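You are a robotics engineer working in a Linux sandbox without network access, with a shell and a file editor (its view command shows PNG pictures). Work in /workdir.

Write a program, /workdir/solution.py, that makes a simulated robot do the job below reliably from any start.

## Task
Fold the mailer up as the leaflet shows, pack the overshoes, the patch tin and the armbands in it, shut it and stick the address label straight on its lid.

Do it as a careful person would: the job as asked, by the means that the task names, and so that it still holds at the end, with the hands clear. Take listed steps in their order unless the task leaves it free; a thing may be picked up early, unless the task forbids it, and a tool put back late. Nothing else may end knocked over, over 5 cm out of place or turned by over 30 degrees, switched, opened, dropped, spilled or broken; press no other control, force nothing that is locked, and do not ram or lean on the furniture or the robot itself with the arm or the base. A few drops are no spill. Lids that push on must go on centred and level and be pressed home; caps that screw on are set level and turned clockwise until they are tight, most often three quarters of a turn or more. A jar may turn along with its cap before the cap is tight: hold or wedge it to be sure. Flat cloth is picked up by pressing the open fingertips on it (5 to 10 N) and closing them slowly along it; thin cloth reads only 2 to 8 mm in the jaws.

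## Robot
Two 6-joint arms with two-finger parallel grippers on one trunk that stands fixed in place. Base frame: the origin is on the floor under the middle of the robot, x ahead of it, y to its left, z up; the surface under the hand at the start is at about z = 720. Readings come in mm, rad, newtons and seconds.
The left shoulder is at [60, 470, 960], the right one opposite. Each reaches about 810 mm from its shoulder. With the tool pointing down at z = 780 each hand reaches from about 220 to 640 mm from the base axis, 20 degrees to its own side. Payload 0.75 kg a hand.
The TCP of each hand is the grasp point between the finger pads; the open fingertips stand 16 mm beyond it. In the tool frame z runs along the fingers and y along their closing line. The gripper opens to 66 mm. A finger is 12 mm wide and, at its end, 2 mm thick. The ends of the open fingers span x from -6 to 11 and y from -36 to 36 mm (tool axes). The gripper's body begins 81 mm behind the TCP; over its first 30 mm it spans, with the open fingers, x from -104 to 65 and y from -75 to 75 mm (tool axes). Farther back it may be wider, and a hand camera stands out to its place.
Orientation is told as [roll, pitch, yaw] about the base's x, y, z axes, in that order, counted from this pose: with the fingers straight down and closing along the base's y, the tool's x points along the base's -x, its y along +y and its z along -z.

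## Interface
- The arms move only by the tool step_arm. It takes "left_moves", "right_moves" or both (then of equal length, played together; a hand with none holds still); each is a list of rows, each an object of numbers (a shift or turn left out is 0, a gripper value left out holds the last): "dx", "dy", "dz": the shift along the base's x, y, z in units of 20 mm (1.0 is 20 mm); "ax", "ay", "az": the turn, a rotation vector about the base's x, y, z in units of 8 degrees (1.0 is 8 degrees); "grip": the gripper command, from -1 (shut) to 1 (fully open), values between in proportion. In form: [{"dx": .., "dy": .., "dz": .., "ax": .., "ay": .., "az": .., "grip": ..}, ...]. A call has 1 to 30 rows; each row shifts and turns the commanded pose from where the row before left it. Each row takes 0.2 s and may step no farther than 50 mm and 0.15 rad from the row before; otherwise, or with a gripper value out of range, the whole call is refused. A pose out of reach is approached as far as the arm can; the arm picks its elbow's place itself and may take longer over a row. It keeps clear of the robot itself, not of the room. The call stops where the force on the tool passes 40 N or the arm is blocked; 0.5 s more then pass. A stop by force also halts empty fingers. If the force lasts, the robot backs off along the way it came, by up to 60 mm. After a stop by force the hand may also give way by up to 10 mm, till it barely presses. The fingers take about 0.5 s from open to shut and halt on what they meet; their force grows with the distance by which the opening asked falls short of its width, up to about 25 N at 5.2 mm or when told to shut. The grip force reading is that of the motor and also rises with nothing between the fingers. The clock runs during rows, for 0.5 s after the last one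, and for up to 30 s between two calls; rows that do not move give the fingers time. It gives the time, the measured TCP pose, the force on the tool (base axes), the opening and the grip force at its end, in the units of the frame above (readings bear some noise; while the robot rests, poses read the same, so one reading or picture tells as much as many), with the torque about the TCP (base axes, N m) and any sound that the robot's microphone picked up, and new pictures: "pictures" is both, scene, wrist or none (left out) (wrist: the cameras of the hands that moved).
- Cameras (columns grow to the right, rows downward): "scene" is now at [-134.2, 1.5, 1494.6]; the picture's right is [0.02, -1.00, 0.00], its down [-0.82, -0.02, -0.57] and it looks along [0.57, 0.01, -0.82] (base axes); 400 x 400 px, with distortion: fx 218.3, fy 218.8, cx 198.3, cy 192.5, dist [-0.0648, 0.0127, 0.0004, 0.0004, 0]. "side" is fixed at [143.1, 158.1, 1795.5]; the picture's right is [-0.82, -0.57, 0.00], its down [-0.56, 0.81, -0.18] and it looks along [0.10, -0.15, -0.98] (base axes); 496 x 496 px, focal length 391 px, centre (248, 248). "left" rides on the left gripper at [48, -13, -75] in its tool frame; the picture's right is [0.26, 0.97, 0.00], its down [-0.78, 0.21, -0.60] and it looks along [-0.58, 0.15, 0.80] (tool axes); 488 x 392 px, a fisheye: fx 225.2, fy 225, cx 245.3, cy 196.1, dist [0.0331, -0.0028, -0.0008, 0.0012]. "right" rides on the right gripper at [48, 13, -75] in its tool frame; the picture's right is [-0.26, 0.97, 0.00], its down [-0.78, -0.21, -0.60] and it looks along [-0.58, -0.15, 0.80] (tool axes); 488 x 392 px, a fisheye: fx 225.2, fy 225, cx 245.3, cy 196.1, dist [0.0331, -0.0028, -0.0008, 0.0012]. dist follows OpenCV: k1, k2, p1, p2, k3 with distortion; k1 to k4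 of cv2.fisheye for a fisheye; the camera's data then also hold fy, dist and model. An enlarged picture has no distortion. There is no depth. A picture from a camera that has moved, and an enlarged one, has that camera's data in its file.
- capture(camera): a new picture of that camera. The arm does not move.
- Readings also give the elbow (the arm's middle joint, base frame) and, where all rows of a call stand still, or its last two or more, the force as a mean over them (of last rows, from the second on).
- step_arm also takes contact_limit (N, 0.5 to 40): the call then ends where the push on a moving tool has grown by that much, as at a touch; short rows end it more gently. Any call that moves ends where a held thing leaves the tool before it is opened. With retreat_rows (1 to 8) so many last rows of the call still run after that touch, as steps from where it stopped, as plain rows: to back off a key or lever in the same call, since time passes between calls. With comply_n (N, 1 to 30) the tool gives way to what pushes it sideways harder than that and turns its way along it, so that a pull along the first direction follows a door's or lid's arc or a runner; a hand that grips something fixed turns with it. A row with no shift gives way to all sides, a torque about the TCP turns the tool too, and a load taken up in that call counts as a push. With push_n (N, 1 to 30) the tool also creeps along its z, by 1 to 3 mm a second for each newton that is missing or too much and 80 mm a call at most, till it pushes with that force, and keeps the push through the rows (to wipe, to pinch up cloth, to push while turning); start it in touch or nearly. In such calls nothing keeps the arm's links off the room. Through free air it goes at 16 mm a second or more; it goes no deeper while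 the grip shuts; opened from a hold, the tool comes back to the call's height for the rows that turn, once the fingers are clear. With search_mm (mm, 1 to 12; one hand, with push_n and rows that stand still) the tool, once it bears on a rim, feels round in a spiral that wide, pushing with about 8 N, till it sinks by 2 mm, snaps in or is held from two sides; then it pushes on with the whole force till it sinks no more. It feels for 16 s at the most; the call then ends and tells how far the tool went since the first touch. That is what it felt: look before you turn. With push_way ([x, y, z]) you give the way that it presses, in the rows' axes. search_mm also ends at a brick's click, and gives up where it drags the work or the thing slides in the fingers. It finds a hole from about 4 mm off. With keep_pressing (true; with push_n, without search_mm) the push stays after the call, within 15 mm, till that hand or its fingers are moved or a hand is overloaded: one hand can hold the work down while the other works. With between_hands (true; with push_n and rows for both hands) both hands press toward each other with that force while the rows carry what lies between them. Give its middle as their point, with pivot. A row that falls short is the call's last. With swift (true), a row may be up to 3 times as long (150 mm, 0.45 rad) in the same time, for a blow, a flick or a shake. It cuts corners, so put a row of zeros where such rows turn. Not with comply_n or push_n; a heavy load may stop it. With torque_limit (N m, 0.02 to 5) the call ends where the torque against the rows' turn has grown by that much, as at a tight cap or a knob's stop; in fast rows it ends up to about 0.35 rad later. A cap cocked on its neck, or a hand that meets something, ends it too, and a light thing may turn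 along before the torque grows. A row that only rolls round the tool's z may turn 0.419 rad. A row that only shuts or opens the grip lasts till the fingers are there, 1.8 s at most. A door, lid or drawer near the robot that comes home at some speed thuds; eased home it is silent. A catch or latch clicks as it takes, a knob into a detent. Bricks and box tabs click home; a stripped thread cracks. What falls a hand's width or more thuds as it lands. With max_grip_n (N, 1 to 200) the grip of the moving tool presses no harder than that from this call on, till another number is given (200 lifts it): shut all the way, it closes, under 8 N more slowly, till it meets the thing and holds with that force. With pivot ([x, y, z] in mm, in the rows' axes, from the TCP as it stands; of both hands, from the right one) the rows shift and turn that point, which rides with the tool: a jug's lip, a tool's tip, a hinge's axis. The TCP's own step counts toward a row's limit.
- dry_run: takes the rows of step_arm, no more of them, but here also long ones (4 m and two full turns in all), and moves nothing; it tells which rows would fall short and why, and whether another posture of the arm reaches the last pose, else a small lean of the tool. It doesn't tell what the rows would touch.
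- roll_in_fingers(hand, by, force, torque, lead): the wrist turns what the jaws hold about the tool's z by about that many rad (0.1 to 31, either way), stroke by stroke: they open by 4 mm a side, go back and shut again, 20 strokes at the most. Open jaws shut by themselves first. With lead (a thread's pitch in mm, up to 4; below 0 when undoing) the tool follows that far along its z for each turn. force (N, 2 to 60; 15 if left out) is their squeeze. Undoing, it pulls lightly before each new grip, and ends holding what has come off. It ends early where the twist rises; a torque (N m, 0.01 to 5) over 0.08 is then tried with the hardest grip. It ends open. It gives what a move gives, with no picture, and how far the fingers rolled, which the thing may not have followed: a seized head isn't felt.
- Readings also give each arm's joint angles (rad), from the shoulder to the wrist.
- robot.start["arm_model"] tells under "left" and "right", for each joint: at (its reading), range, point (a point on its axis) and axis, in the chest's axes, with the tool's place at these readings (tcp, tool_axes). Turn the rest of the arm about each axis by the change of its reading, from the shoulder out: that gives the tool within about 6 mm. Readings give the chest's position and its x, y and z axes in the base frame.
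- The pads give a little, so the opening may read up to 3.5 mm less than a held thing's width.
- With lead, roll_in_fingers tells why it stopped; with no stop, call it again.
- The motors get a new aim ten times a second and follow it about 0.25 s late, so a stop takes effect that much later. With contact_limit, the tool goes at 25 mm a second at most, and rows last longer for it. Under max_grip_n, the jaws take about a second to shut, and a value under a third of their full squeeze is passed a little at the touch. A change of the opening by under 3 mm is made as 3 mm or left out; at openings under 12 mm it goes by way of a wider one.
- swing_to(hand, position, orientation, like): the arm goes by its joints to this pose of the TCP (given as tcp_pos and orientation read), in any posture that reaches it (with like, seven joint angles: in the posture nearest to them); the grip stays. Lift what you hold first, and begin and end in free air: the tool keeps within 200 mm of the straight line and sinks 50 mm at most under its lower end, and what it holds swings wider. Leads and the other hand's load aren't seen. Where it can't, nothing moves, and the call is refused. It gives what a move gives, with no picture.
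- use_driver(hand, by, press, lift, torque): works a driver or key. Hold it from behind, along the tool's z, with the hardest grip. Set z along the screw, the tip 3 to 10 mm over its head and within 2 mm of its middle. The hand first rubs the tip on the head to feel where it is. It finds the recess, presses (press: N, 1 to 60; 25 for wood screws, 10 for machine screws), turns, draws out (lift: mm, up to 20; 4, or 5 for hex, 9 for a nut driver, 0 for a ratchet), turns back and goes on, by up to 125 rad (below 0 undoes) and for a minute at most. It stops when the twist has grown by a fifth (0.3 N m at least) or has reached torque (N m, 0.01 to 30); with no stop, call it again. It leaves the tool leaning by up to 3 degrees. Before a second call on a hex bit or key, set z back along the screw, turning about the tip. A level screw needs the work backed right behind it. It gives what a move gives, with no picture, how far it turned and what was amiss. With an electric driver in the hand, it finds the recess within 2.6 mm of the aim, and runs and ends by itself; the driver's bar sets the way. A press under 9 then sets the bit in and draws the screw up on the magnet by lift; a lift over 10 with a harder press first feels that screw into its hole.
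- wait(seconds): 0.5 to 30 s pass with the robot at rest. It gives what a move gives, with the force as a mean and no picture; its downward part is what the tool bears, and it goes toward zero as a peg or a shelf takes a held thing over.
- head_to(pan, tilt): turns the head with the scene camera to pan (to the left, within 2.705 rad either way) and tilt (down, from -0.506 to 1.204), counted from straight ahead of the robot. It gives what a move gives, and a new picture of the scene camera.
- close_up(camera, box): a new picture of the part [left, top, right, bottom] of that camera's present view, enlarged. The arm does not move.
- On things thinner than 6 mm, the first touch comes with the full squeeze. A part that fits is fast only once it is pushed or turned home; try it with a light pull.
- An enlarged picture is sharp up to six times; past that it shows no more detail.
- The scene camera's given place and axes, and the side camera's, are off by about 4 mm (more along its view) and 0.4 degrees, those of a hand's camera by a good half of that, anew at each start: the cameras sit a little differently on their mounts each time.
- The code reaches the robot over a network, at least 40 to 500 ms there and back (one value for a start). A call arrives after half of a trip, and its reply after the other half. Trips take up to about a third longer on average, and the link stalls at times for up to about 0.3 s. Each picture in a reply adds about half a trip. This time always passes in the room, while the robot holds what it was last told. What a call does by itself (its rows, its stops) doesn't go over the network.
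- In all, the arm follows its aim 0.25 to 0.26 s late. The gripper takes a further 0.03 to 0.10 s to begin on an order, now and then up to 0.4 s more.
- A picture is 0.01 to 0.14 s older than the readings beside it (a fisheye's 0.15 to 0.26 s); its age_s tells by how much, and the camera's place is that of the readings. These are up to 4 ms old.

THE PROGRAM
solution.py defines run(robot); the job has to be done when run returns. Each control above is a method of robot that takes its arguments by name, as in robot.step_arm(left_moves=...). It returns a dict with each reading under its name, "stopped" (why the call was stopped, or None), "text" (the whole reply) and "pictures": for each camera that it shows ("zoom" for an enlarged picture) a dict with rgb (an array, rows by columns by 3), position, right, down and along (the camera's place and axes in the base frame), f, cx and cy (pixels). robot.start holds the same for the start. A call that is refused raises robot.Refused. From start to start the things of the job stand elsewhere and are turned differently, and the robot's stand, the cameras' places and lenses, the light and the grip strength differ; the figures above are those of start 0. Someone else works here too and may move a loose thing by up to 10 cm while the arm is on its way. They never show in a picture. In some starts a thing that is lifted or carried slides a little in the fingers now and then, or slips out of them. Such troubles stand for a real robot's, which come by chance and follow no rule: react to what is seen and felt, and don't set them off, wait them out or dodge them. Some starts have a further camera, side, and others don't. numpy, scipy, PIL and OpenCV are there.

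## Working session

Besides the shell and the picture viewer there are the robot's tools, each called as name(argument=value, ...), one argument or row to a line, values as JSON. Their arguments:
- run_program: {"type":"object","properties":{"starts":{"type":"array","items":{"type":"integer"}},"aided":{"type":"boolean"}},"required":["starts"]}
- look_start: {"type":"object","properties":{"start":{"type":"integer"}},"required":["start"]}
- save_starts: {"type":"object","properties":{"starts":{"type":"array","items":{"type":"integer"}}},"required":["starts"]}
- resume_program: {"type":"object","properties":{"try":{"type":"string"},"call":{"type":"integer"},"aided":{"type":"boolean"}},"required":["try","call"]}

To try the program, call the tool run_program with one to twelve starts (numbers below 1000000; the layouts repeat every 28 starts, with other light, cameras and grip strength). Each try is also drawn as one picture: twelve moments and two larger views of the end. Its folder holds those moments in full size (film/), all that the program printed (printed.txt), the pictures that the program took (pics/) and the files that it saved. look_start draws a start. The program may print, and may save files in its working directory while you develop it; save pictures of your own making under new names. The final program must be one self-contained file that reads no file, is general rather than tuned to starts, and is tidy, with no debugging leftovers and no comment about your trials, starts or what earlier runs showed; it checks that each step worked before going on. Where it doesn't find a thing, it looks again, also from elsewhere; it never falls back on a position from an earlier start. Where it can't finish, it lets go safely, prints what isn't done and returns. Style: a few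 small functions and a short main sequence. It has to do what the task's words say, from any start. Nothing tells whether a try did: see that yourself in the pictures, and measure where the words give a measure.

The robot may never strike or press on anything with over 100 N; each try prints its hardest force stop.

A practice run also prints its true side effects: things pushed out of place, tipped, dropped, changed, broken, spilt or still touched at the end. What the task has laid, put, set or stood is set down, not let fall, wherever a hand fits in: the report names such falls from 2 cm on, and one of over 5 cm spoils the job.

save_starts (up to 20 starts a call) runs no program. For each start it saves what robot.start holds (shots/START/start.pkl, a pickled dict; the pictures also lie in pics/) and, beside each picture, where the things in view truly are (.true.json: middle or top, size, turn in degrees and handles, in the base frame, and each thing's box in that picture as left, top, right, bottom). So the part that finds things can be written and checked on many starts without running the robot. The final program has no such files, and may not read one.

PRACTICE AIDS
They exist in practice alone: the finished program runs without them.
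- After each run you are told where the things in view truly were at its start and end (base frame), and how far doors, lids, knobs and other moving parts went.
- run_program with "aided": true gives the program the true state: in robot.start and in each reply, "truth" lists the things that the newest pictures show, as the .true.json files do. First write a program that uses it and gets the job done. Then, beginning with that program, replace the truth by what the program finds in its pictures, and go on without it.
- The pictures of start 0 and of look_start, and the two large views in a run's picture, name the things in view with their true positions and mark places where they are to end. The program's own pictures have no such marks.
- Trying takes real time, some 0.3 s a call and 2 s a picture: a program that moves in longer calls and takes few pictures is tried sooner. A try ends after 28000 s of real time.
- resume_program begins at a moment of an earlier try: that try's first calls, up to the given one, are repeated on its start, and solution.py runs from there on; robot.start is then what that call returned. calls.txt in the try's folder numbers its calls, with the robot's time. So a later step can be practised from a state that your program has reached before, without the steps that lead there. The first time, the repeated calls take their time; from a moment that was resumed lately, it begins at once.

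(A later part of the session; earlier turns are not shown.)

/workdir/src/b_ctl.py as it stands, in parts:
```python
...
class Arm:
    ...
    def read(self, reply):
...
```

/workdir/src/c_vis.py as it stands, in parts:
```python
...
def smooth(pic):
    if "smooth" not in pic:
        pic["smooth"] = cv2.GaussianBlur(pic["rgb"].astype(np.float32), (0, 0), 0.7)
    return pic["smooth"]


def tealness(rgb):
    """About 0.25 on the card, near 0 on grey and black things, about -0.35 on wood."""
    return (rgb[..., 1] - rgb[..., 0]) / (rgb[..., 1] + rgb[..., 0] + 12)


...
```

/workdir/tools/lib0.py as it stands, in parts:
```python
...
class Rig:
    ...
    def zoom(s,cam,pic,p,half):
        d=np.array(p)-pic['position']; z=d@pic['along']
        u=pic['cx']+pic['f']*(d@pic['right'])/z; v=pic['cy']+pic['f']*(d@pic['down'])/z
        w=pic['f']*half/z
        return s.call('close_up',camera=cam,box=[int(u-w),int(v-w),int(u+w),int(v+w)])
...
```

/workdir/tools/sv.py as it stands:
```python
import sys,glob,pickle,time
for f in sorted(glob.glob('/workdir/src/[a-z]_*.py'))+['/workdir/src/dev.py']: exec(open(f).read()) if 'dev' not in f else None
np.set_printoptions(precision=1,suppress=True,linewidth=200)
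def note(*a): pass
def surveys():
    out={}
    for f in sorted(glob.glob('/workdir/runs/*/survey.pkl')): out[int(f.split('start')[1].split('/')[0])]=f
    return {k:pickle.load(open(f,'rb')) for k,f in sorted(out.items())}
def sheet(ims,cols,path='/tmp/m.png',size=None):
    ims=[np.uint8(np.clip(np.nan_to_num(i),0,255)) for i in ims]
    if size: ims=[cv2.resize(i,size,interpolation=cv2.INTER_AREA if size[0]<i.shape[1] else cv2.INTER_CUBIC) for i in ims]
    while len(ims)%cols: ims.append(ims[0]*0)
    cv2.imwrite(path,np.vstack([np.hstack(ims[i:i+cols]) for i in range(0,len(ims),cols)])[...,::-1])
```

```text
truly, at the start (base frame, mm): mailer middle [282.0, 44.0, 721.0], turned -62.0 degrees; overshoes middle [368.0, 354.0, 737.0], turned -172.0 degrees; mailer inside top [286.0, 46.0, 723.0], turned -62.0 degrees; patch tin middle [464.0, 383.0, 737.0], turned 104.0 degrees; armbands middle [543.0, 391.0, 737.0], turned 109.0 degrees; address label middle [412.0, -313.0, 795.0], turned -61.0 degrees; small order board middle [451.0, 374.0, 724.0], turned 104.0 degrees; mailer right outer wall middle [341.0, -66.0, 721.0], turned to -0.0 degrees (shut 90.0, open 0.0); mailer right back ear middle [410.0, -17.0, 721.0], turned to 0.0 degrees (shut 90.0, open 0.0); mailer right wall top middle [357.0, -97.0, 721.0], turned to 0.0 degrees (shut 90.0, open 0.0); mailer back wall middle [358.0, 84.0, 721.0], turned to -0.0 degrees (shut 90.0, open 0.0); mailer right inner wall middle [373.0, -127.0, 721.0], turned to 0.0 degrees (shut 90.0, open 0.0); mailer right front ear middle [261.0, -96.0, 721.0], turned to -0.0 degrees (shut 90.0, open 0.0); mailer right lid wing middle [481.0, 31.0, 721.0], turned to 0.0 degrees (shut 90.0, open 0.0); mailer front wall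 middle [207.0, 4.0, 721.0], turned to 0.0 degrees (shut 90.0, open 0.0); mailer left lid wing middle [383.0, 217.0, 721.0], turned to 0.0 degrees (shut 90.0, open 0.0)
truly, at the end (base frame, mm): mailer middle [282.0, 44.0, 721.0], turned -62.0 degrees; overshoes middle [368.0, 354.0, 737.0], turned -172.0 degrees; mailer inside top [286.0, 46.0, 723.0], turned -62.0 degrees; patch tin middle [464.0, 383.0, 737.0], turned 104.0 degrees; armbands middle [543.0, 391.0, 737.0], turned 109.0 degrees; address label middle [412.0, -313.0, 795.0], turned -61.0 degrees; label feeder middle [450.0, -293.0, 757.0], turned -61.0 degrees; mailer right inner wall middle [373.0, -127.0, 721.0], turned to 0.0 degrees (shut 90.0, open 0.0); mailer right wall top middle [357.0, -97.0, 721.0], turned to 0.0 degrees (shut 90.0, open 0.0); small order board middle [451.0, 374.0, 724.0], turned 104.0 degrees; mailer right front ear middle [261.0, -96.0, 721.0], turned to -0.0 degrees (shut 90.0, open 0.0); mailer right outer wall middle [341.0, -66.0, 721.0], turned to -0.0 degrees (shut 90.0, open 0.0); mailer left inner wall middle [191.0, 216.0, 721.0], turned to 0.0 degrees (shut 90.0, open 0.0); mailer right back ear middle [410.0, -17.0, 721.0], turned to 0.0 degrees (shut 90.0, open 0.0); mailer left lid wing middle [383.0, 217.0, 721.0], turned to 0.0 degrees (shut 90.0, open 0.0); mailer left back ear middle [303.0, 184.0, 721.0], turned to 0.0 degrees (shut 90.0, open 0.0)
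truly, parts that move: mailer right outer wall turns from 90 (shut) to 0 (open) degrees: -0 at the start, -0 to -0 on the way, -0 at the end; mailer right back ear turns from 90 (shut) to 0 (open) degrees: 0 at the start, 0 to 0 on the way, 0 at the end; mailer right wall top turns from 90 (shut) to 0 (open) degrees: 0 at the start, 0 to 0 on the way, 0 at the end; mailer back wall turns from 90 (shut) to 0 (open) degrees: -0 at the start, -0 to -0 on the way, -0 at the end; mailer right inner wall turns from 90 (shut) to 0 (open) degrees: 0 at the start, 0 to 0 on the way, 0 at the end; mailer right front ear turns from 90 (shut) to 0 (open) degrees: -0 at the start, -0 to -0 on the way, -0 at the end; mailer right lid wing turns from 90 (shut) to 0 (open) degrees: 0 at the start, 0 to 0 on the way, 0 at the end; mailer front wall turns from 90 (shut) to 0 (open) degrees: 0 at the start, 0 to 0 on the way, 0 at the end

start 12: the program ran to its end; ended at 115 s after 80 calls; force stops 0; side effects: none; picture: runs/087_start12/film.png
truly, at the start (base frame, mm): mailer middle [267.0, 29.0, 721.0], turned -75.0 degrees; overshoes middle [443.0, 344.0, 737.0], turned -104.0 degrees; mailer inside top [271.0, 30.0, 723.0], turned -75.0 degrees; patch tin middle [451.0, 443.0, 737.0], turned 172.0 degrees; armbands middle [472.0, 519.0, 737.0], turned 177.0 degrees; address label middle [346.0, -250.0, 795.0], turned -82.0 degrees; mailer right back ear middle [378.0, -60.0, 721.0], turned to 0.0 degrees (shut 90.0, open 0.0); mailer back wall middle [350.0, 51.0, 721.0], turned to -0.0 degrees (shut 90.0, open 0.0); mailer right outer wall middle [300.0, -92.0, 721.0], turned to -0.0 degrees (shut 90.0, open 0.0); mailer right lid wing middle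 [458.0, -29.0, 721.0], turned to 0.0 degrees (shut 90.0, open 0.0); mailer right wall top middle [309.0, -126.0, 721.0], turned to 0.0 degrees (shut 90.0, open 0.0); mailer lid middle [431.0, 72.0, 721.0], turned to -0.0 degrees (shut 90.0, open 0.0); mailer right inner wall middle [318.0, -159.0, 721.0], turned to 0.0 degrees (shut 90.0, open 0.0); mailer right front ear middle [216.0, -103.0, 721.0], turned to -0.0 degrees (shut 90.0, open 0.0); small order board middle [454.0, 428.0, 724.0], turned 172.0 degrees; mailer front wall middle [185.0, 7.0, 721.0], turned to 0.0 degrees (shut 90.0, open 0.0)
truly, at the end (base frame, mm): mailer middle [267.0, 29.0, 721.0], turned -75.0 degrees; overshoes middle [443.0, 344.0, 737.0], turned -104.0 degrees; mailer inside top [271.0, 30.0, 723.0], turned -75.0 degrees; patch tin middle [451.0, 443.0, 737.0], turned 172.0 degrees; armbands middle [472.0, 519.0, 737.0], turned 177.0 degrees; address label middle [346.0, -250.0, 795.0], turned -82.0 degrees; label feeder middle [389.0, -244.0, 757.0], turned -82.0 degrees; mailer right inner wall middle [318.0, -159.0, 721.0], turned to 0.0 degrees (shut 90.0, open 0.0); mailer right wall top middle [309.0, -126.0, 721.0], turned to 0.0 degrees (shut 90.0, open 0.0); mailer right outer wall middle [300.0, -92.0, 721.0], turned to -0.0 degrees (shut 90.0, open 0.0); mailer right front ear middle [216.0, -103.0, 721.0], turned to -0.0 degrees (shut 90.0, open 0.0); mailer right back ear middle [378.0, -60.0, 721.0], turned to 0.0 degrees (shut 90.0, open 0.0); small order board middle [454.0, 428.0, 724.0], turned 172.0 degrees; mailer right lid wing middle [458.0, -29.0, 721.0], turned to 0.0 degrees (shut 90.0, open 0.0); mailer front wall middle [185.0, 7.0, 721.0], turned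 to 0.0 degrees (shut 90.0, open 0.0); mailer left inner wall middle [217.0, 216.0, 721.0], turned to 0.0 degrees (shut 90.0, open 0.0)
truly, parts that move: mailer right back ear turns from 90 (shut) to 0 (open) degrees: 0 at the start, 0 to 0 on the way, 0 at the end; mailer back wall turns from 90 (shut) to 0 (open) degrees: -0 at the start, -0 to -0 on the way, -0 at the end; mailer right outer wall turns from 90 (shut) to 0 (open) degrees: -0 at the start, -0 to -0 on the way, -0 at the end; mailer right lid wing turns from 90 (shut) to 0 (open) degrees: 0 at the start, 0 to 0 on the way, 0 at the end; mailer right wall top turns from 90 (shut) to 0 (open) degrees: 0 at the start, 0 to 0 on the way, 0 at the end; mailer lid turns from 90 (shut) to 0 (open) degrees: -0 at the start, -0 to -0 on the way, -0 at the end; mailer right inner wall turns from 90 (shut) to 0 (open) degrees: 0 at the start, 0 to 0 on the way, 0 at the end; mailer right front ear turns from 90 (shut) to 0 (open) degrees: -0 at the start, -0 to -0 on the way, -0 at the end

start 13: the program ran to its end; ended at 128 s after 80 calls; force stops 0; side effects: none; picture: runs/087_start13/film.png
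truly, at the start (base frame, mm): mailer middle [285.0, 41.0, 721.0], turned -93.0 degrees; overshoes middle [239.0, 368.0, 737.0], turned 164.0 degrees; mailer inside top [289.0, 41.0, 723.0], turned -93.0 degrees; patch tin middle [339.0, 357.0, 737.0], turned 80.0 degrees; armbands middle [414.0, 334.0, 737.0], turned 85.0 degrees; address label middle [380.0, -321.0, 795.0], turned -60.0 degrees; mailer back wall middle [371.0, 37.0, 721.0], turned to -0.0 degrees (shut 90.0, open 0.0); mailer front wall middle [200.0, 46.0, 721.0], turned to 0.0 degrees (shut 90.0, open 0.0); mailer right outer wall middle [279.0, -84.0, 721.0], turned to -0.0 degrees (shut 90.0, open 0.0); mailer right back ear middle [364.0, -77.0, 721.0], turned to 0.0 degrees (shut 90.0, open 0.0); mailer right front ear middle [196.0, -68.0, 721.0], turned to -0.0 degrees (shut 90.0, open 0.0); mailer right wall top middle [277.0, -118.0, 721.0], turned to 0.0 degrees (shut 90.0, open 0.0); mailer left outer wall middle [292.0, 166.0, 721.0], turned to -0.0 degrees (shut 90.0, open 0.0); mailer left back ear middle [375.0, 151.0, 721.0], turned to 0.0 degrees (shut 90.0, open 0.0); mailer left front ear middle [207.0, 159.0, 721.0], turned to -0.0 degrees (shut 90.0, open 0.0); mailer right inner wall middle [275.0, -153.0, 721.0], turned to 0.0 degrees (shut 90.0, open 0.0)
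truly, at the end (base frame, mm): mailer middle [285.0, 41.0, 721.0], turned -93.0 degrees; overshoes middle [239.0, 368.0, 737.0], turned 164.0 degrees; mailer inside top [289.0, 41.0, 723.0], turned -93.0 degrees; patch tin middle [339.0, 357.0, 737.0], turned 80.0 degrees; armbands middle [414.0, 334.0, 737.0], turned 85.0 degrees; address label middle [380.0, -321.0, 795.0], turned -60.0 degrees; label feeder middle [417.0, -299.0, 757.0], turned -60.0 degrees; mailer right inner wall middle [275.0, -153.0, 721.0], turned to 0.0 degrees (shut 90.0, open 0.0); small order board middle [323.0, 354.0, 724.0], turned 80.0 degrees; mailer right wall top middle [277.0, -118.0, 721.0], turned to 0.0 degrees (shut 90.0, open 0.0); mailer right back ear middle [364.0, -77.0, 721.0], turned to 0.0 degrees (shut 90.0, open 0.0); mailer right outer wall middle [279.0, -84.0, 721.0], turned to -0.0 degrees (shut 90.0, open 0.0); mailer right lid wing middle [449.0, -72.0, 721.0], turned to 0.0 degrees (shut 90.0, open 0.0); mailer left inner wall middle [295.0, 235.0, 721.0], turned to 0.0 degrees (shut 90.0, open 0.0); mailer left wall top middle [293.0, 201.0, 721.0], turned to 0.0 degrees (shut 90.0, open 0.0); mailer right front ear middle [196.0, -68.0, 721.0], turned to -0.0 degrees (shut 90.0, open 0.0)
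truly, parts that move: mailer back wall turns from 90 (shut) to 0 (open) degrees: -0 at the start, -0 to -0 on the way, -0 at the end; mailer front wall turns from 90 (shut) to 0 (open) degrees: 0 at the start, 0 to 0 on the way, 0 at the end; mailer right outer wall turns from 90 (shut) to 0 (open) degrees: -0 at the start, -0 to -0 on the way, -0 at the end; mailer right back ear turns from 90 (shut) to 0 (open) degrees: 0 at the start, 0 to 0 on the way, 0 at the end; mailer right front ear turns from 90 (shut) to 0 (open) degrees: -0 at the start, -0 to -0 on the way, -0 at the end; mailer right wall top turns from 90 (shut) to 0 (open) degrees: 0 at the start, 0 to 0 on the way, 0 at the end; mailer left outer wall turns from 90 (shut) to 0 (open) degrees: -0 at the start, -0 to -0 on the way, -0 at the end; mailer left back ear turns from 90 (shut) to 0 (open) degrees: 0 at the start, 0 to 0 on the way, 0 at the end

start 15: the program ran to its end; ended at 128 s after 80 calls; force stops 0; side effects: none; picture: runs/087_start15/film.png
truly, at the start (base frame, mm): mailer middle [268.0, -32.0, 721.0], turned -112.0 degrees; overshoes middle [333.0, 418.0, 737.0], turned 141.0 degrees; mailer inside top [272.0, -33.0, 723.0], turned -112.0 degrees; patch tin middle [420.0, 368.0, 737.0], turned 57.0 degrees; armbands middle [480.0, 317.0, 737.0], turned 62.0 degrees; address label middle [322.0, -405.0, 795.0], turned -121.0 degrees; small order board middle [404.0, 372.0, 724.0], turned 57.0 degrees; mailer back wall middle [347.0, -63.0, 721.0], turned to -0.0 degrees (shut 90.0, open 0.0); mailer left back ear middle [388.0, 43.0, 721.0], turned to 0.0 degrees (shut 90.0, open 0.0); mailer lid middle [425.0, -94.0, 721.0], turned to -0.0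 degrees (shut 90.0, open 0.0); mailer left lid wing middle [464.0, 4.0, 721.0], turned to 0.0 degrees (shut 90.0, open 0.0); mailer left outer wall middle [314.0, 85.0, 721.0], turned to -0.0 degrees (shut 90.0, open 0.0); mailer left wall top middle [327.0, 117.0, 721.0], turned to 0.0 degrees (shut 90.0, open 0.0); mailer right back ear middle [304.0, -168.0, 721.0], turned to 0.0 degrees (shut 90.0, open 0.0); mailer front wall middle [189.0, 0.0, 721.0], turned to 0.0 degrees (shut 90.0, open 0.0); mailer right lid wing middle [387.0, -192.0, 721.0], turned to 0.0 degrees (shut 90.0, open 0.0)
truly, at the end (base frame, mm): mailer middle [268.0, -32.0, 721.0], turned -112.0 degrees; overshoes middle [333.0, 418.0, 737.0], turned 141.0 degrees; mailer inside top [272.0, -33.0, 723.0], turned -112.0 degrees; patch tin middle [420.0, 368.0, 737.0], turned 57.0 degrees; armbands middle [480.0, 317.0, 737.0], turned 62.0 degrees; address label middle [322.0, -405.0, 795.0], turned -121.0 degrees; label feeder middle [359.0, -427.0, 757.0], turned -121.0 degrees; mailer right inner wall middle [196.0, -212.0, 721.0], turned to 0.0 degrees (shut 90.0, open 0.0); mailer right wall top middle [209.0, -180.0, 721.0], turned to 0.0 degrees (shut 90.0, open 0.0); mailer right back ear middle [304.0, -168.0, 721.0], turned to 0.0 degrees (shut 90.0, open 0.0); mailer right lid wing middle [387.0, -192.0, 721.0], turned to 0.0 degrees (shut 90.0, open 0.0); small order board middle [404.0, 372.0, 724.0], turned 57.0 degrees; mailer right outer wall middle [222.0, -148.0, 721.0], turned to -0.0 degrees (shut 90.0, open 0.0); mailer right front ear middle [148.0, -106.0, 721.0], turned to -0.0 degrees (shut 90.0, open 0.0); mailer lid middle [425.0, -94.0, 721.0], turned to -0.0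 degrees (shut 90.0, open 0.0); mailer back wall middle [347.0, -63.0, 721.0], turned to -0.0 degrees (shut 90.0, open 0.0)
truly, parts that move: mailer back wall turns from 90 (shut) to 0 (open) degrees: -0 at the start, -0 to -0 on the way, -0 at the end; mailer left back ear turns from 90 (shut) to 0 (open) degrees: 0 at the start, 0 to 0 on the way, 0 at the end; mailer lid turns from 90 (shut) to 0 (open) degrees: -0 at the start, -0 to -0 on the way, -0 at the end; mailer left lid wing turns from 90 (shut) to 0 (open) degrees: 0 at the start, 0 to 0 on the way, 0 at the end; mailer left outer wall turns from 90 (shut) to 0 (open) degrees: -0 at the start, -0 to -0 on the way, -0 at the end; mailer left wall top turns from 90 (shut) to 0 (open) degrees: 0 at the start, 0 to 0 on the way, 0 at the end; mailer right back ear turns from 90 (shut) to 0 (open) degrees: 0 at the start, 0 to 0 on the way, 0 at the end; mailer front wall turns from 90 (shut) to 0 (open) degrees: 0 at the start, 0 to 0 on the way, 0 at the end

start 20: the program ran to its end; ended at 119 s after 81 calls; force stops 0; side effects: none; picture: runs/087_start20/film.png
truly, at the start (base frame, mm): mailer middle [303.0, -63.0, 721.0], turned -109.0 degrees; overshoes middle [413.0, 260.0, 737.0], turned -152.0 degrees; mailer inside top [306.0, -64.0, 723.0], turned -109.0 degrees; patch tin middle [494.0, 320.0, 737.0], turned 124.0 degrees; armbands middle [564.0, 355.0, 737.0], turned 129.0 degrees; address label middle [402.0, -432.0, 795.0], turned -129.0 degrees; mailer back wall middle [383.0, -91.0, 721.0], turned to -0.0 degrees (shut 90.0, open 0.0); mailer right back ear middle [344.0, -198.0, 721.0], turned to 0.0 degrees (shut 90.0, open 0.0); mailer right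 outer wall middle [261.0, -181.0, 721.0], turned to -0.0 degrees (shut 90.0, open 0.0); mailer front wall middle [222.0, -35.0, 721.0], turned to -0.0 degrees (shut 90.0, open 0.0); mailer lid middle [462.0, -119.0, 721.0], turned to -0.0 degrees (shut 90.0, open 0.0); mailer left back ear middle [419.0, 17.0, 721.0], turned to 0.0 degrees (shut 90.0, open 0.0); mailer right wall top middle [250.0, -214.0, 721.0], turned to 0.0 degrees (shut 90.0, open 0.0); mailer left outer wall middle [344.0, 55.0, 721.0], turned to -0.0 degrees (shut 90.0, open 0.0); mailer right lid wing middle [428.0, -218.0, 721.0], turned to 0.0 degrees (shut 90.0, open 0.0); mailer right front ear middle [186.0, -143.0, 721.0], turned to -0.0 degrees (shut 90.0, open 0.0)
truly, at the end (base frame, mm): mailer middle [303.0, -63.0, 721.0], turned -109.0 degrees; overshoes middle [413.0, 260.0, 737.0], turned -152.0 degrees; mailer inside top [306.0, -64.0, 723.0], turned -109.0 degrees; patch tin middle [494.0, 320.0, 737.0], turned 124.0 degrees; armbands middle [564.0, 355.0, 737.0], turned 129.0 degrees; address label middle [402.0, -432.0, 795.0], turned -129.0 degrees; label feeder middle [435.0, -459.0, 757.0], turned -129.0 degrees; mailer right inner wall middle [238.0, -246.0, 721.0], turned to 0.0 degrees (shut 90.0, open 0.0); mailer right lid wing middle [428.0, -218.0, 721.0], turned to 0.0 degrees (shut 90.0, open 0.0); mailer right wall top middle [250.0, -214.0, 721.0], turned to 0.0 degrees (shut 90.0, open 0.0); mailer right back ear middle [344.0, -198.0, 721.0], turned to 0.0 degrees (shut 90.0, open 0.0); mailer right outer wall middle [261.0, -181.0, 721.0], turned to -0.0 degrees (shut 90.0, open 0.0); small order board middle [484.0, 307.0, 724.0], turned 124.0 degrees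; mailer right front ear middle [186.0, -143.0, 721.0], turned to -0.0 degrees (shut 90.0, open 0.0); mailer lid middle [462.0, -119.0, 721.0], turned to -0.0 degrees (shut 90.0, open 0.0); mailer back wall middle [383.0, -91.0, 721.0], turned to -0.0 degrees (shut 90.0, open 0.0)
truly, parts that move: mailer back wall turns from 90 (shut) to 0 (open) degrees: -0 at the start, -0 to -0 on the way, -0 at the end; mailer right back ear turns from 90 (shut) to 0 (open) degrees: 0 at the start, 0 to 0 on the way, 0 at the end; mailer right outer wall turns from 90 (shut) to 0 (open) degrees: -0 at the start, -0 to -0 on the way, -0 at the end; mailer front wall turns from 90 (shut) to 0 (open) degrees: -0 at the start, -0 to -0 on the way, -0 at the end; mailer lid turns from 90 (shut) to 0 (open) degrees: -0 at the start, -0 to -0 on the way, -0 at the end; mailer left back ear turns from 90 (shut) to 0 (open) degrees: 0 at the start, 0 to 0 on the way, 0 at the end; mailer right wall top turns from 90 (shut) to 0 (open) degrees: 0 at the start, 0 to 0 on the way, 0 at the end; mailer left outer wall turns from 90 (shut) to 0 (open) degrees: -0 at the start, -0 to -0 on the way, -0 at the end

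start 27: the program ran to its end; ended at 139 s after 80 calls; force stops 0; side effects: none; picture: runs/087_start27/film.png
truly, at the start (base frame, mm): mailer middle [290.0, 170.0, 721.0], turned -113.0 degrees; overshoes middle [305.0, 523.0, 737.0], turned 177.0 degrees; mailer inside top [293.0, 169.0, 723.0], turned -113.0 degrees; patch tin middle [405.0, 534.0, 737.0], turned 93.0 degrees; armbands middle [483.0, 529.0, 737.0], turned 98.0 degrees; address label middle [396.0, -242.0, 795.0], turned -63.0 degrees; mailer right back ear middle [323.0, 33.0, 721.0], turned to 0.0 degrees (shut 90.0, open 0.0); mailer right outer wall middle [241.0, 55.0, 721.0], turned to -0.0 degrees (shut 90.0, open 0.0); mailer right wall top middle [227.0, 23.0, 721.0], turned to 0.0 degrees (shut 90.0, open 0.0); mailer right inner wall middle [214.0, -8.0, 721.0], turned to 0.0 degrees (shut 90.0, open 0.0); mailer right lid wing middle [405.0, 7.0, 721.0], turned to 0.0 degrees (shut 90.0, open 0.0); mailer back wall middle [369.0, 137.0, 721.0], turned to -0.0 degrees (shut 90.0, open 0.0); mailer right front ear middle [168.0, 99.0, 721.0], turned to -0.0 degrees (shut 90.0, open 0.0); small order board middle [390.0, 528.0, 724.0], turned 93.0 degrees; mailer lid middle [446.0, 104.0, 721.0], turned to -0.0 degrees (shut 90.0, open 0.0); mailer left inner wall middle [366.0, 349.0, 721.0], turned to 0.0 degrees (shut 90.0, open 0.0)
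truly, at the end (base frame, mm): mailer middle [290.0, 170.0, 721.0], turned -113.0 degrees; overshoes middle [305.0, 523.0, 737.0], turned 177.0 degrees; mailer inside top [293.0, 169.0, 723.0], turned -113.0 degrees; patch tin middle [405.0, 534.0, 737.0], turned 93.0 degrees; armbands middle [483.0, 529.0, 737.0], turned 98.0 degrees; address label middle [396.0, -242.0, 795.0], turned -63.0 degrees; label feeder middle [434.0, -222.0, 757.0], turned -63.0 degrees; small order board middle [390.0, 528.0, 724.0], turned 93.0 degrees; mailer left inner wall middle [366.0, 349.0, 721.0], turned to 0.0 degrees (shut 90.0, open 0.0); mailer left front ear middle [257.0, 308.0, 721.0], turned to -0.0 degrees (shut 90.0, open 0.0); mailer left wall top middle [352.0, 317.0, 721.0], turned to 0.0 degrees (shut 90.0, open 0.0); mailer left outer wall middle [339.0, 285.0, 721.0], turned to -0.0 degrees (shut 90.0, open 0.0); mailer right lid wing middle [405.0, 7.0, 721.0], turned to 0.0 degrees (shut 90.0, open 0.0); mailer right back ear middle [323.0, 33.0, 721.0], turned to 0.0 degrees (shut 90.0, open 0.0); mailer right inner wall middle [214.0, -8.0, 721.0], turned to 0.0 degrees (shut 90.0, open 0.0); mailer left back ear middle [412.0, 242.0, 721.0], turned to 0.0 degrees (shut 90.0, open 0.0)
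truly, parts that move: mailer right back ear turns from 90 (shut) to 0 (open) degrees: 0 at the start, 0 to 0 on the way, 0 at the end; mailer right outer wall turns from 90 (shut) to 0 (open) degrees: -0 at the start, -0 to -0 on the way, -0 at the end; mailer right wall top turns from 90 (shut) to 0 (open) degrees: 0 at the start, 0 to 0 on the way, 0 at the end; mailer right inner wall turns from 90 (shut) to 0 (open) degrees: 0 at the start, 0 to 0 on the way, 0 at the end; mailer right lid wing turns from 90 (shut) to 0 (open) degrees: 0 at the start, 0 to 0 on the way, 0 at the end; mailer back wall turns from 90 (shut) to 0 (open) degrees: -0 at the start, -0 to -0 on the way, -0 at the end; mailer right front ear turns from 90 (shut) to 0 (open) degrees: -0 at the start, -0 to -0 on the way, -0 at the end; mailer lid turns from 90 (shut) to 0 (open) degrees: -0 at the start, -0 to -0 on the way, -0 at the end
```

```bash
cd /workdir; python3 - <<'E'
exec(open('/workdir/tools/sv.py').read())
S=surveys()
for k,D in S.items():
    m=D['start']['mailer']; n=open(glob.glob(f'/workdir/runs/08[67]_start{k}')[0]+'/notes.txt').read()
    print(k,D['blank']-[*m['centre'][:2],m['yaw']],n.split('calibration')[1][:9],len(D['wrist']),[l[:90] for l in n.split('\n') if 'TEXT' in l])
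sheet([D['leaf']['rgb'] for D in S.values()],5,size=(320,320))
sheet([D['boardwide']['rgb'] for D in S.values()],5,'/tmp/m2.png',size=(280,280))
E
```

```text
1 [-4.6 -0.   0.1]  14 0.58  4 []
2 [-0.6  0.9  0.2]  14 0.7 [ 4 []
3 [-3.3 -0.4  0.4]  14 0.56  4 []
4 [-1.   0.4 -0.5]  14 0.65  4 []
6 [3.9 3.8 0.3]  14 0.53  4 []
7 [-1.2  0.5  0.5]  14 0.59  4 []
8 [ 1.2 -2.  -0.9]  14 0.44  4 []
10 [-2.   2.7  0.1]  14 0.59  4 []
11 [-2.4  0.2  0.4]  14 0.59  4 []
12 [ 1.8 -4.  -0.7]  14 0.56  4 []
13 [1.2 1.9 0.2]  14 0.59  4 []
15 [ 3.5 -2.   0.1]  14 0.42  4 []
20 [-0.7  4.2  0.2]  14 0.56  4 []
27 [-2.6  1.6  0.1]  14 0.52  4 []
```

View /tmp/m.png

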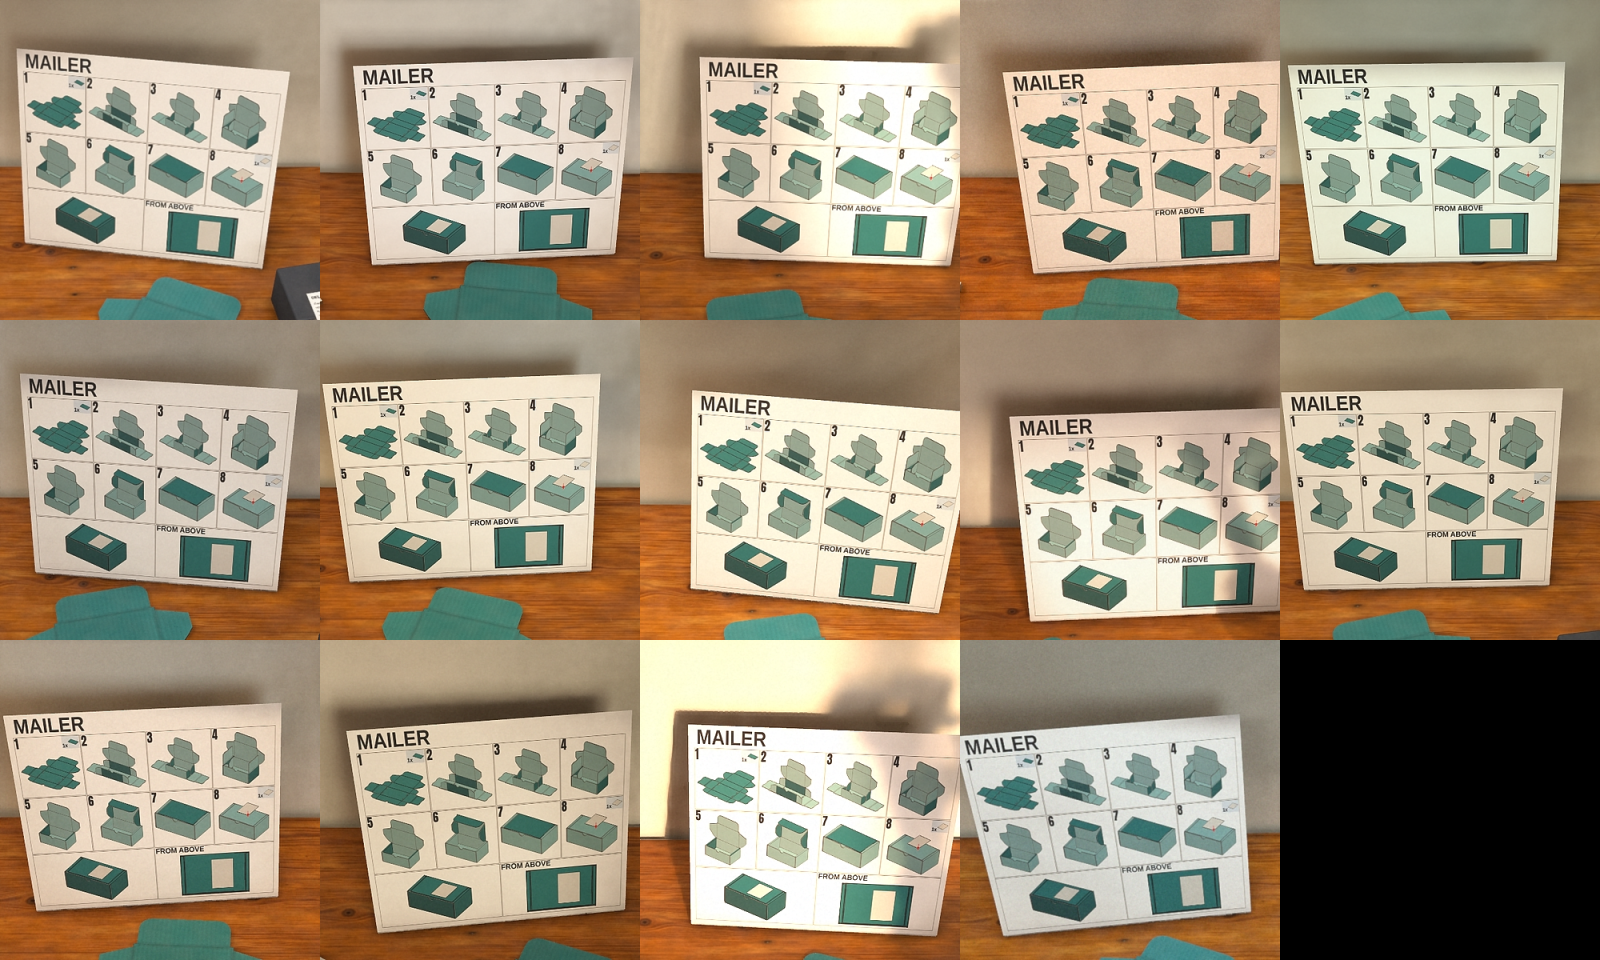

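View /tmp/m2.png

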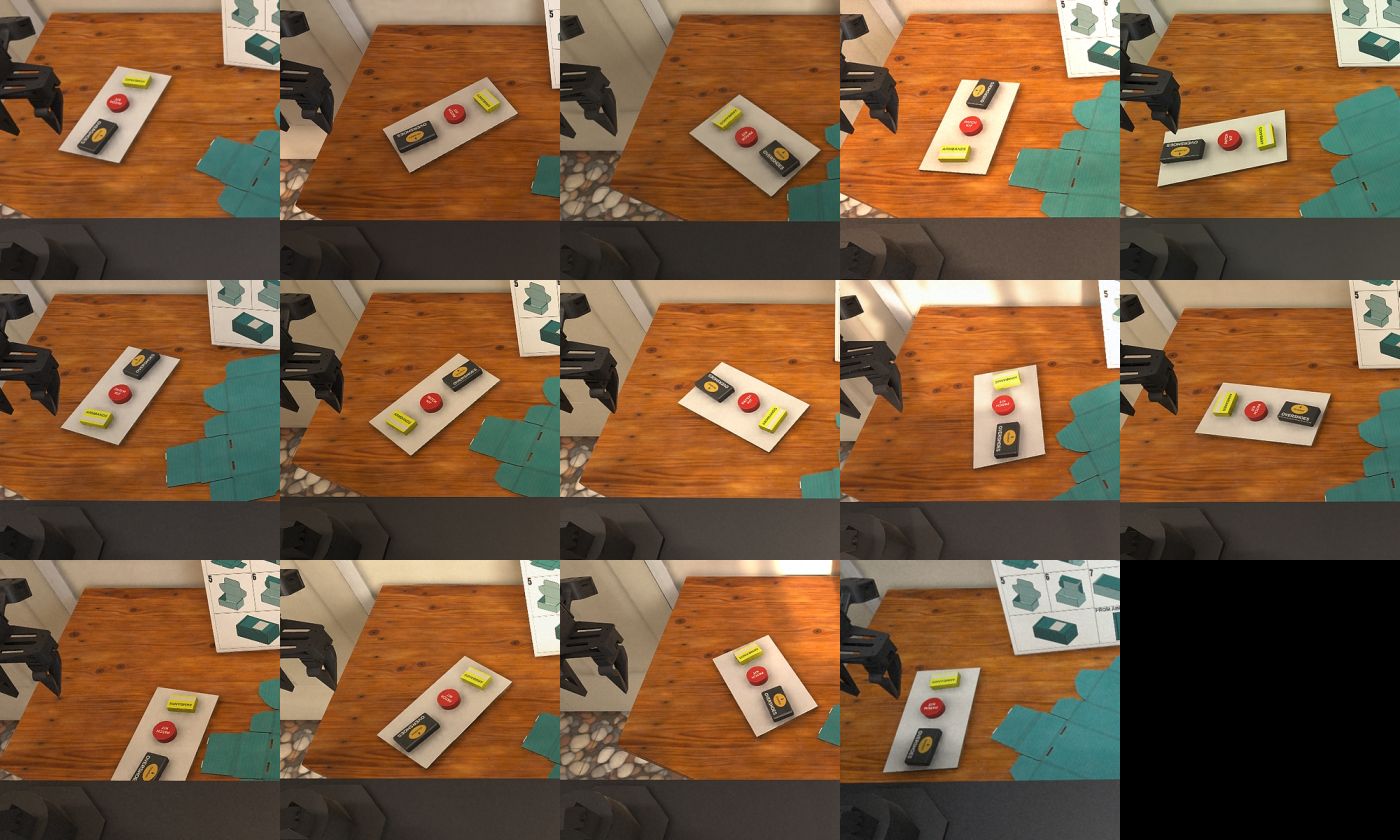

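```bash
cd /workdir && python3 - <<'E'
exec(open('/workdir/tools/sv.py').read())
S=surveys()
for k,D in S.items():
    pic=D['leafr']; rgb=smooth(pic)
    m=np.uint8(tealness(rgb)>0.08); m=cv2.morphologyEx(m,cv2.MORPH_CLOSE,np.ones((7,7)))
    cs,h=cv2.findContours(m,cv2.RETR_CCOMP,cv2.CHAIN_APPROX_NONE)
    i=max((i for i in range(len(cs)) if h[0,i,3]>=0),key=lambda i:cv2.contourArea(cs[i]))
    o=cs[h[0,i,3]]
    def quad(c):
        q=cv2.approxPolyDP(cv2.convexHull(c),6,True)[:,0].astype(np.float32)
        s=q.sum(1); d=q[:,0]-q[:,1]
        return q[[s.argmin(),d.argmax(),s.argmax(),d.argmin()]]
    H=cv2.getPerspectiveTransform(quad(o),np.float32([(-95,55.5),(95,55.5),(95,-55.5),(-95,-55.5)]))
    q=cv2.perspectiveTransform(quad(cs[i])[None],H)[0]
    print(k,q.mean(0),q[2]-q[0])
E
ls runs | head -8; ls runs/00*_start0/pics | head -30
```

```text
1 [19.9 -0.6] [ 59.2 -88.7]
2 [19.8 -0.1] [ 65.3 -84.8]
3 [20.4 -0.2] [ 59.5 -90.6]
4 [20.5  1. ] [ 67. -85.]
6 [20.9  0.9] [ 56.1 -86.4]
7 [20.3 -0.7] [ 56.2 -89.9]
8 [20.1  1.1] [ 60.9 -89.9]
10 [19.7 -0.2] [ 59.9 -91.3]
11 [22.6 -2.8] [ 63.2 -89.5]
12 [20.1  0.4] [ 59.4 -89.8]
13 [19.  -0.5] [ 63.8 -85.2]
15 [19.7 -0.2] [ 63.1 -88.2]
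20 [17.  -4.1] [ 60.9 -98. ]
27 [21.4 -0.9] [ 61.1 -85.4]
003_start0
004_start0
005_start5
006_start5
006_start9
007_start14
007_start9
008_start9
runs/003_start0/pics:
000_left.json
000_left.png
000_right.json
000_right.png
000_scene.json
000_scene.png
000_side.json
000_side.png
002_scene.json
002_scene.png
003_zoom.json
003_zoom.png
004_zoom.json
004_zoom.png
005_zoom.json
005_zoom.png
006_zoom.json
006_zoom.png
007_zoom.json
007_zoom.png
008_zoom.json
008_zoom.png
009_zoom.json
009_zoom.png
010_zoom.json
010_zoom.png
011_zoom.json
011_zoom.png
012_right.json
```

```bash
cd /workdir && python3 - <<'E'
exec(open('/workdir/tools/sv.py').read())
from PIL import Image
fs=sorted(glob.glob('runs/003_start0/pics/*zoom.png'))
ims=[np.array(Image.open(f).convert('RGB')) for f in fs]
sheet(ims,5,size=(300,300))
E
```

```text
(no output)
```

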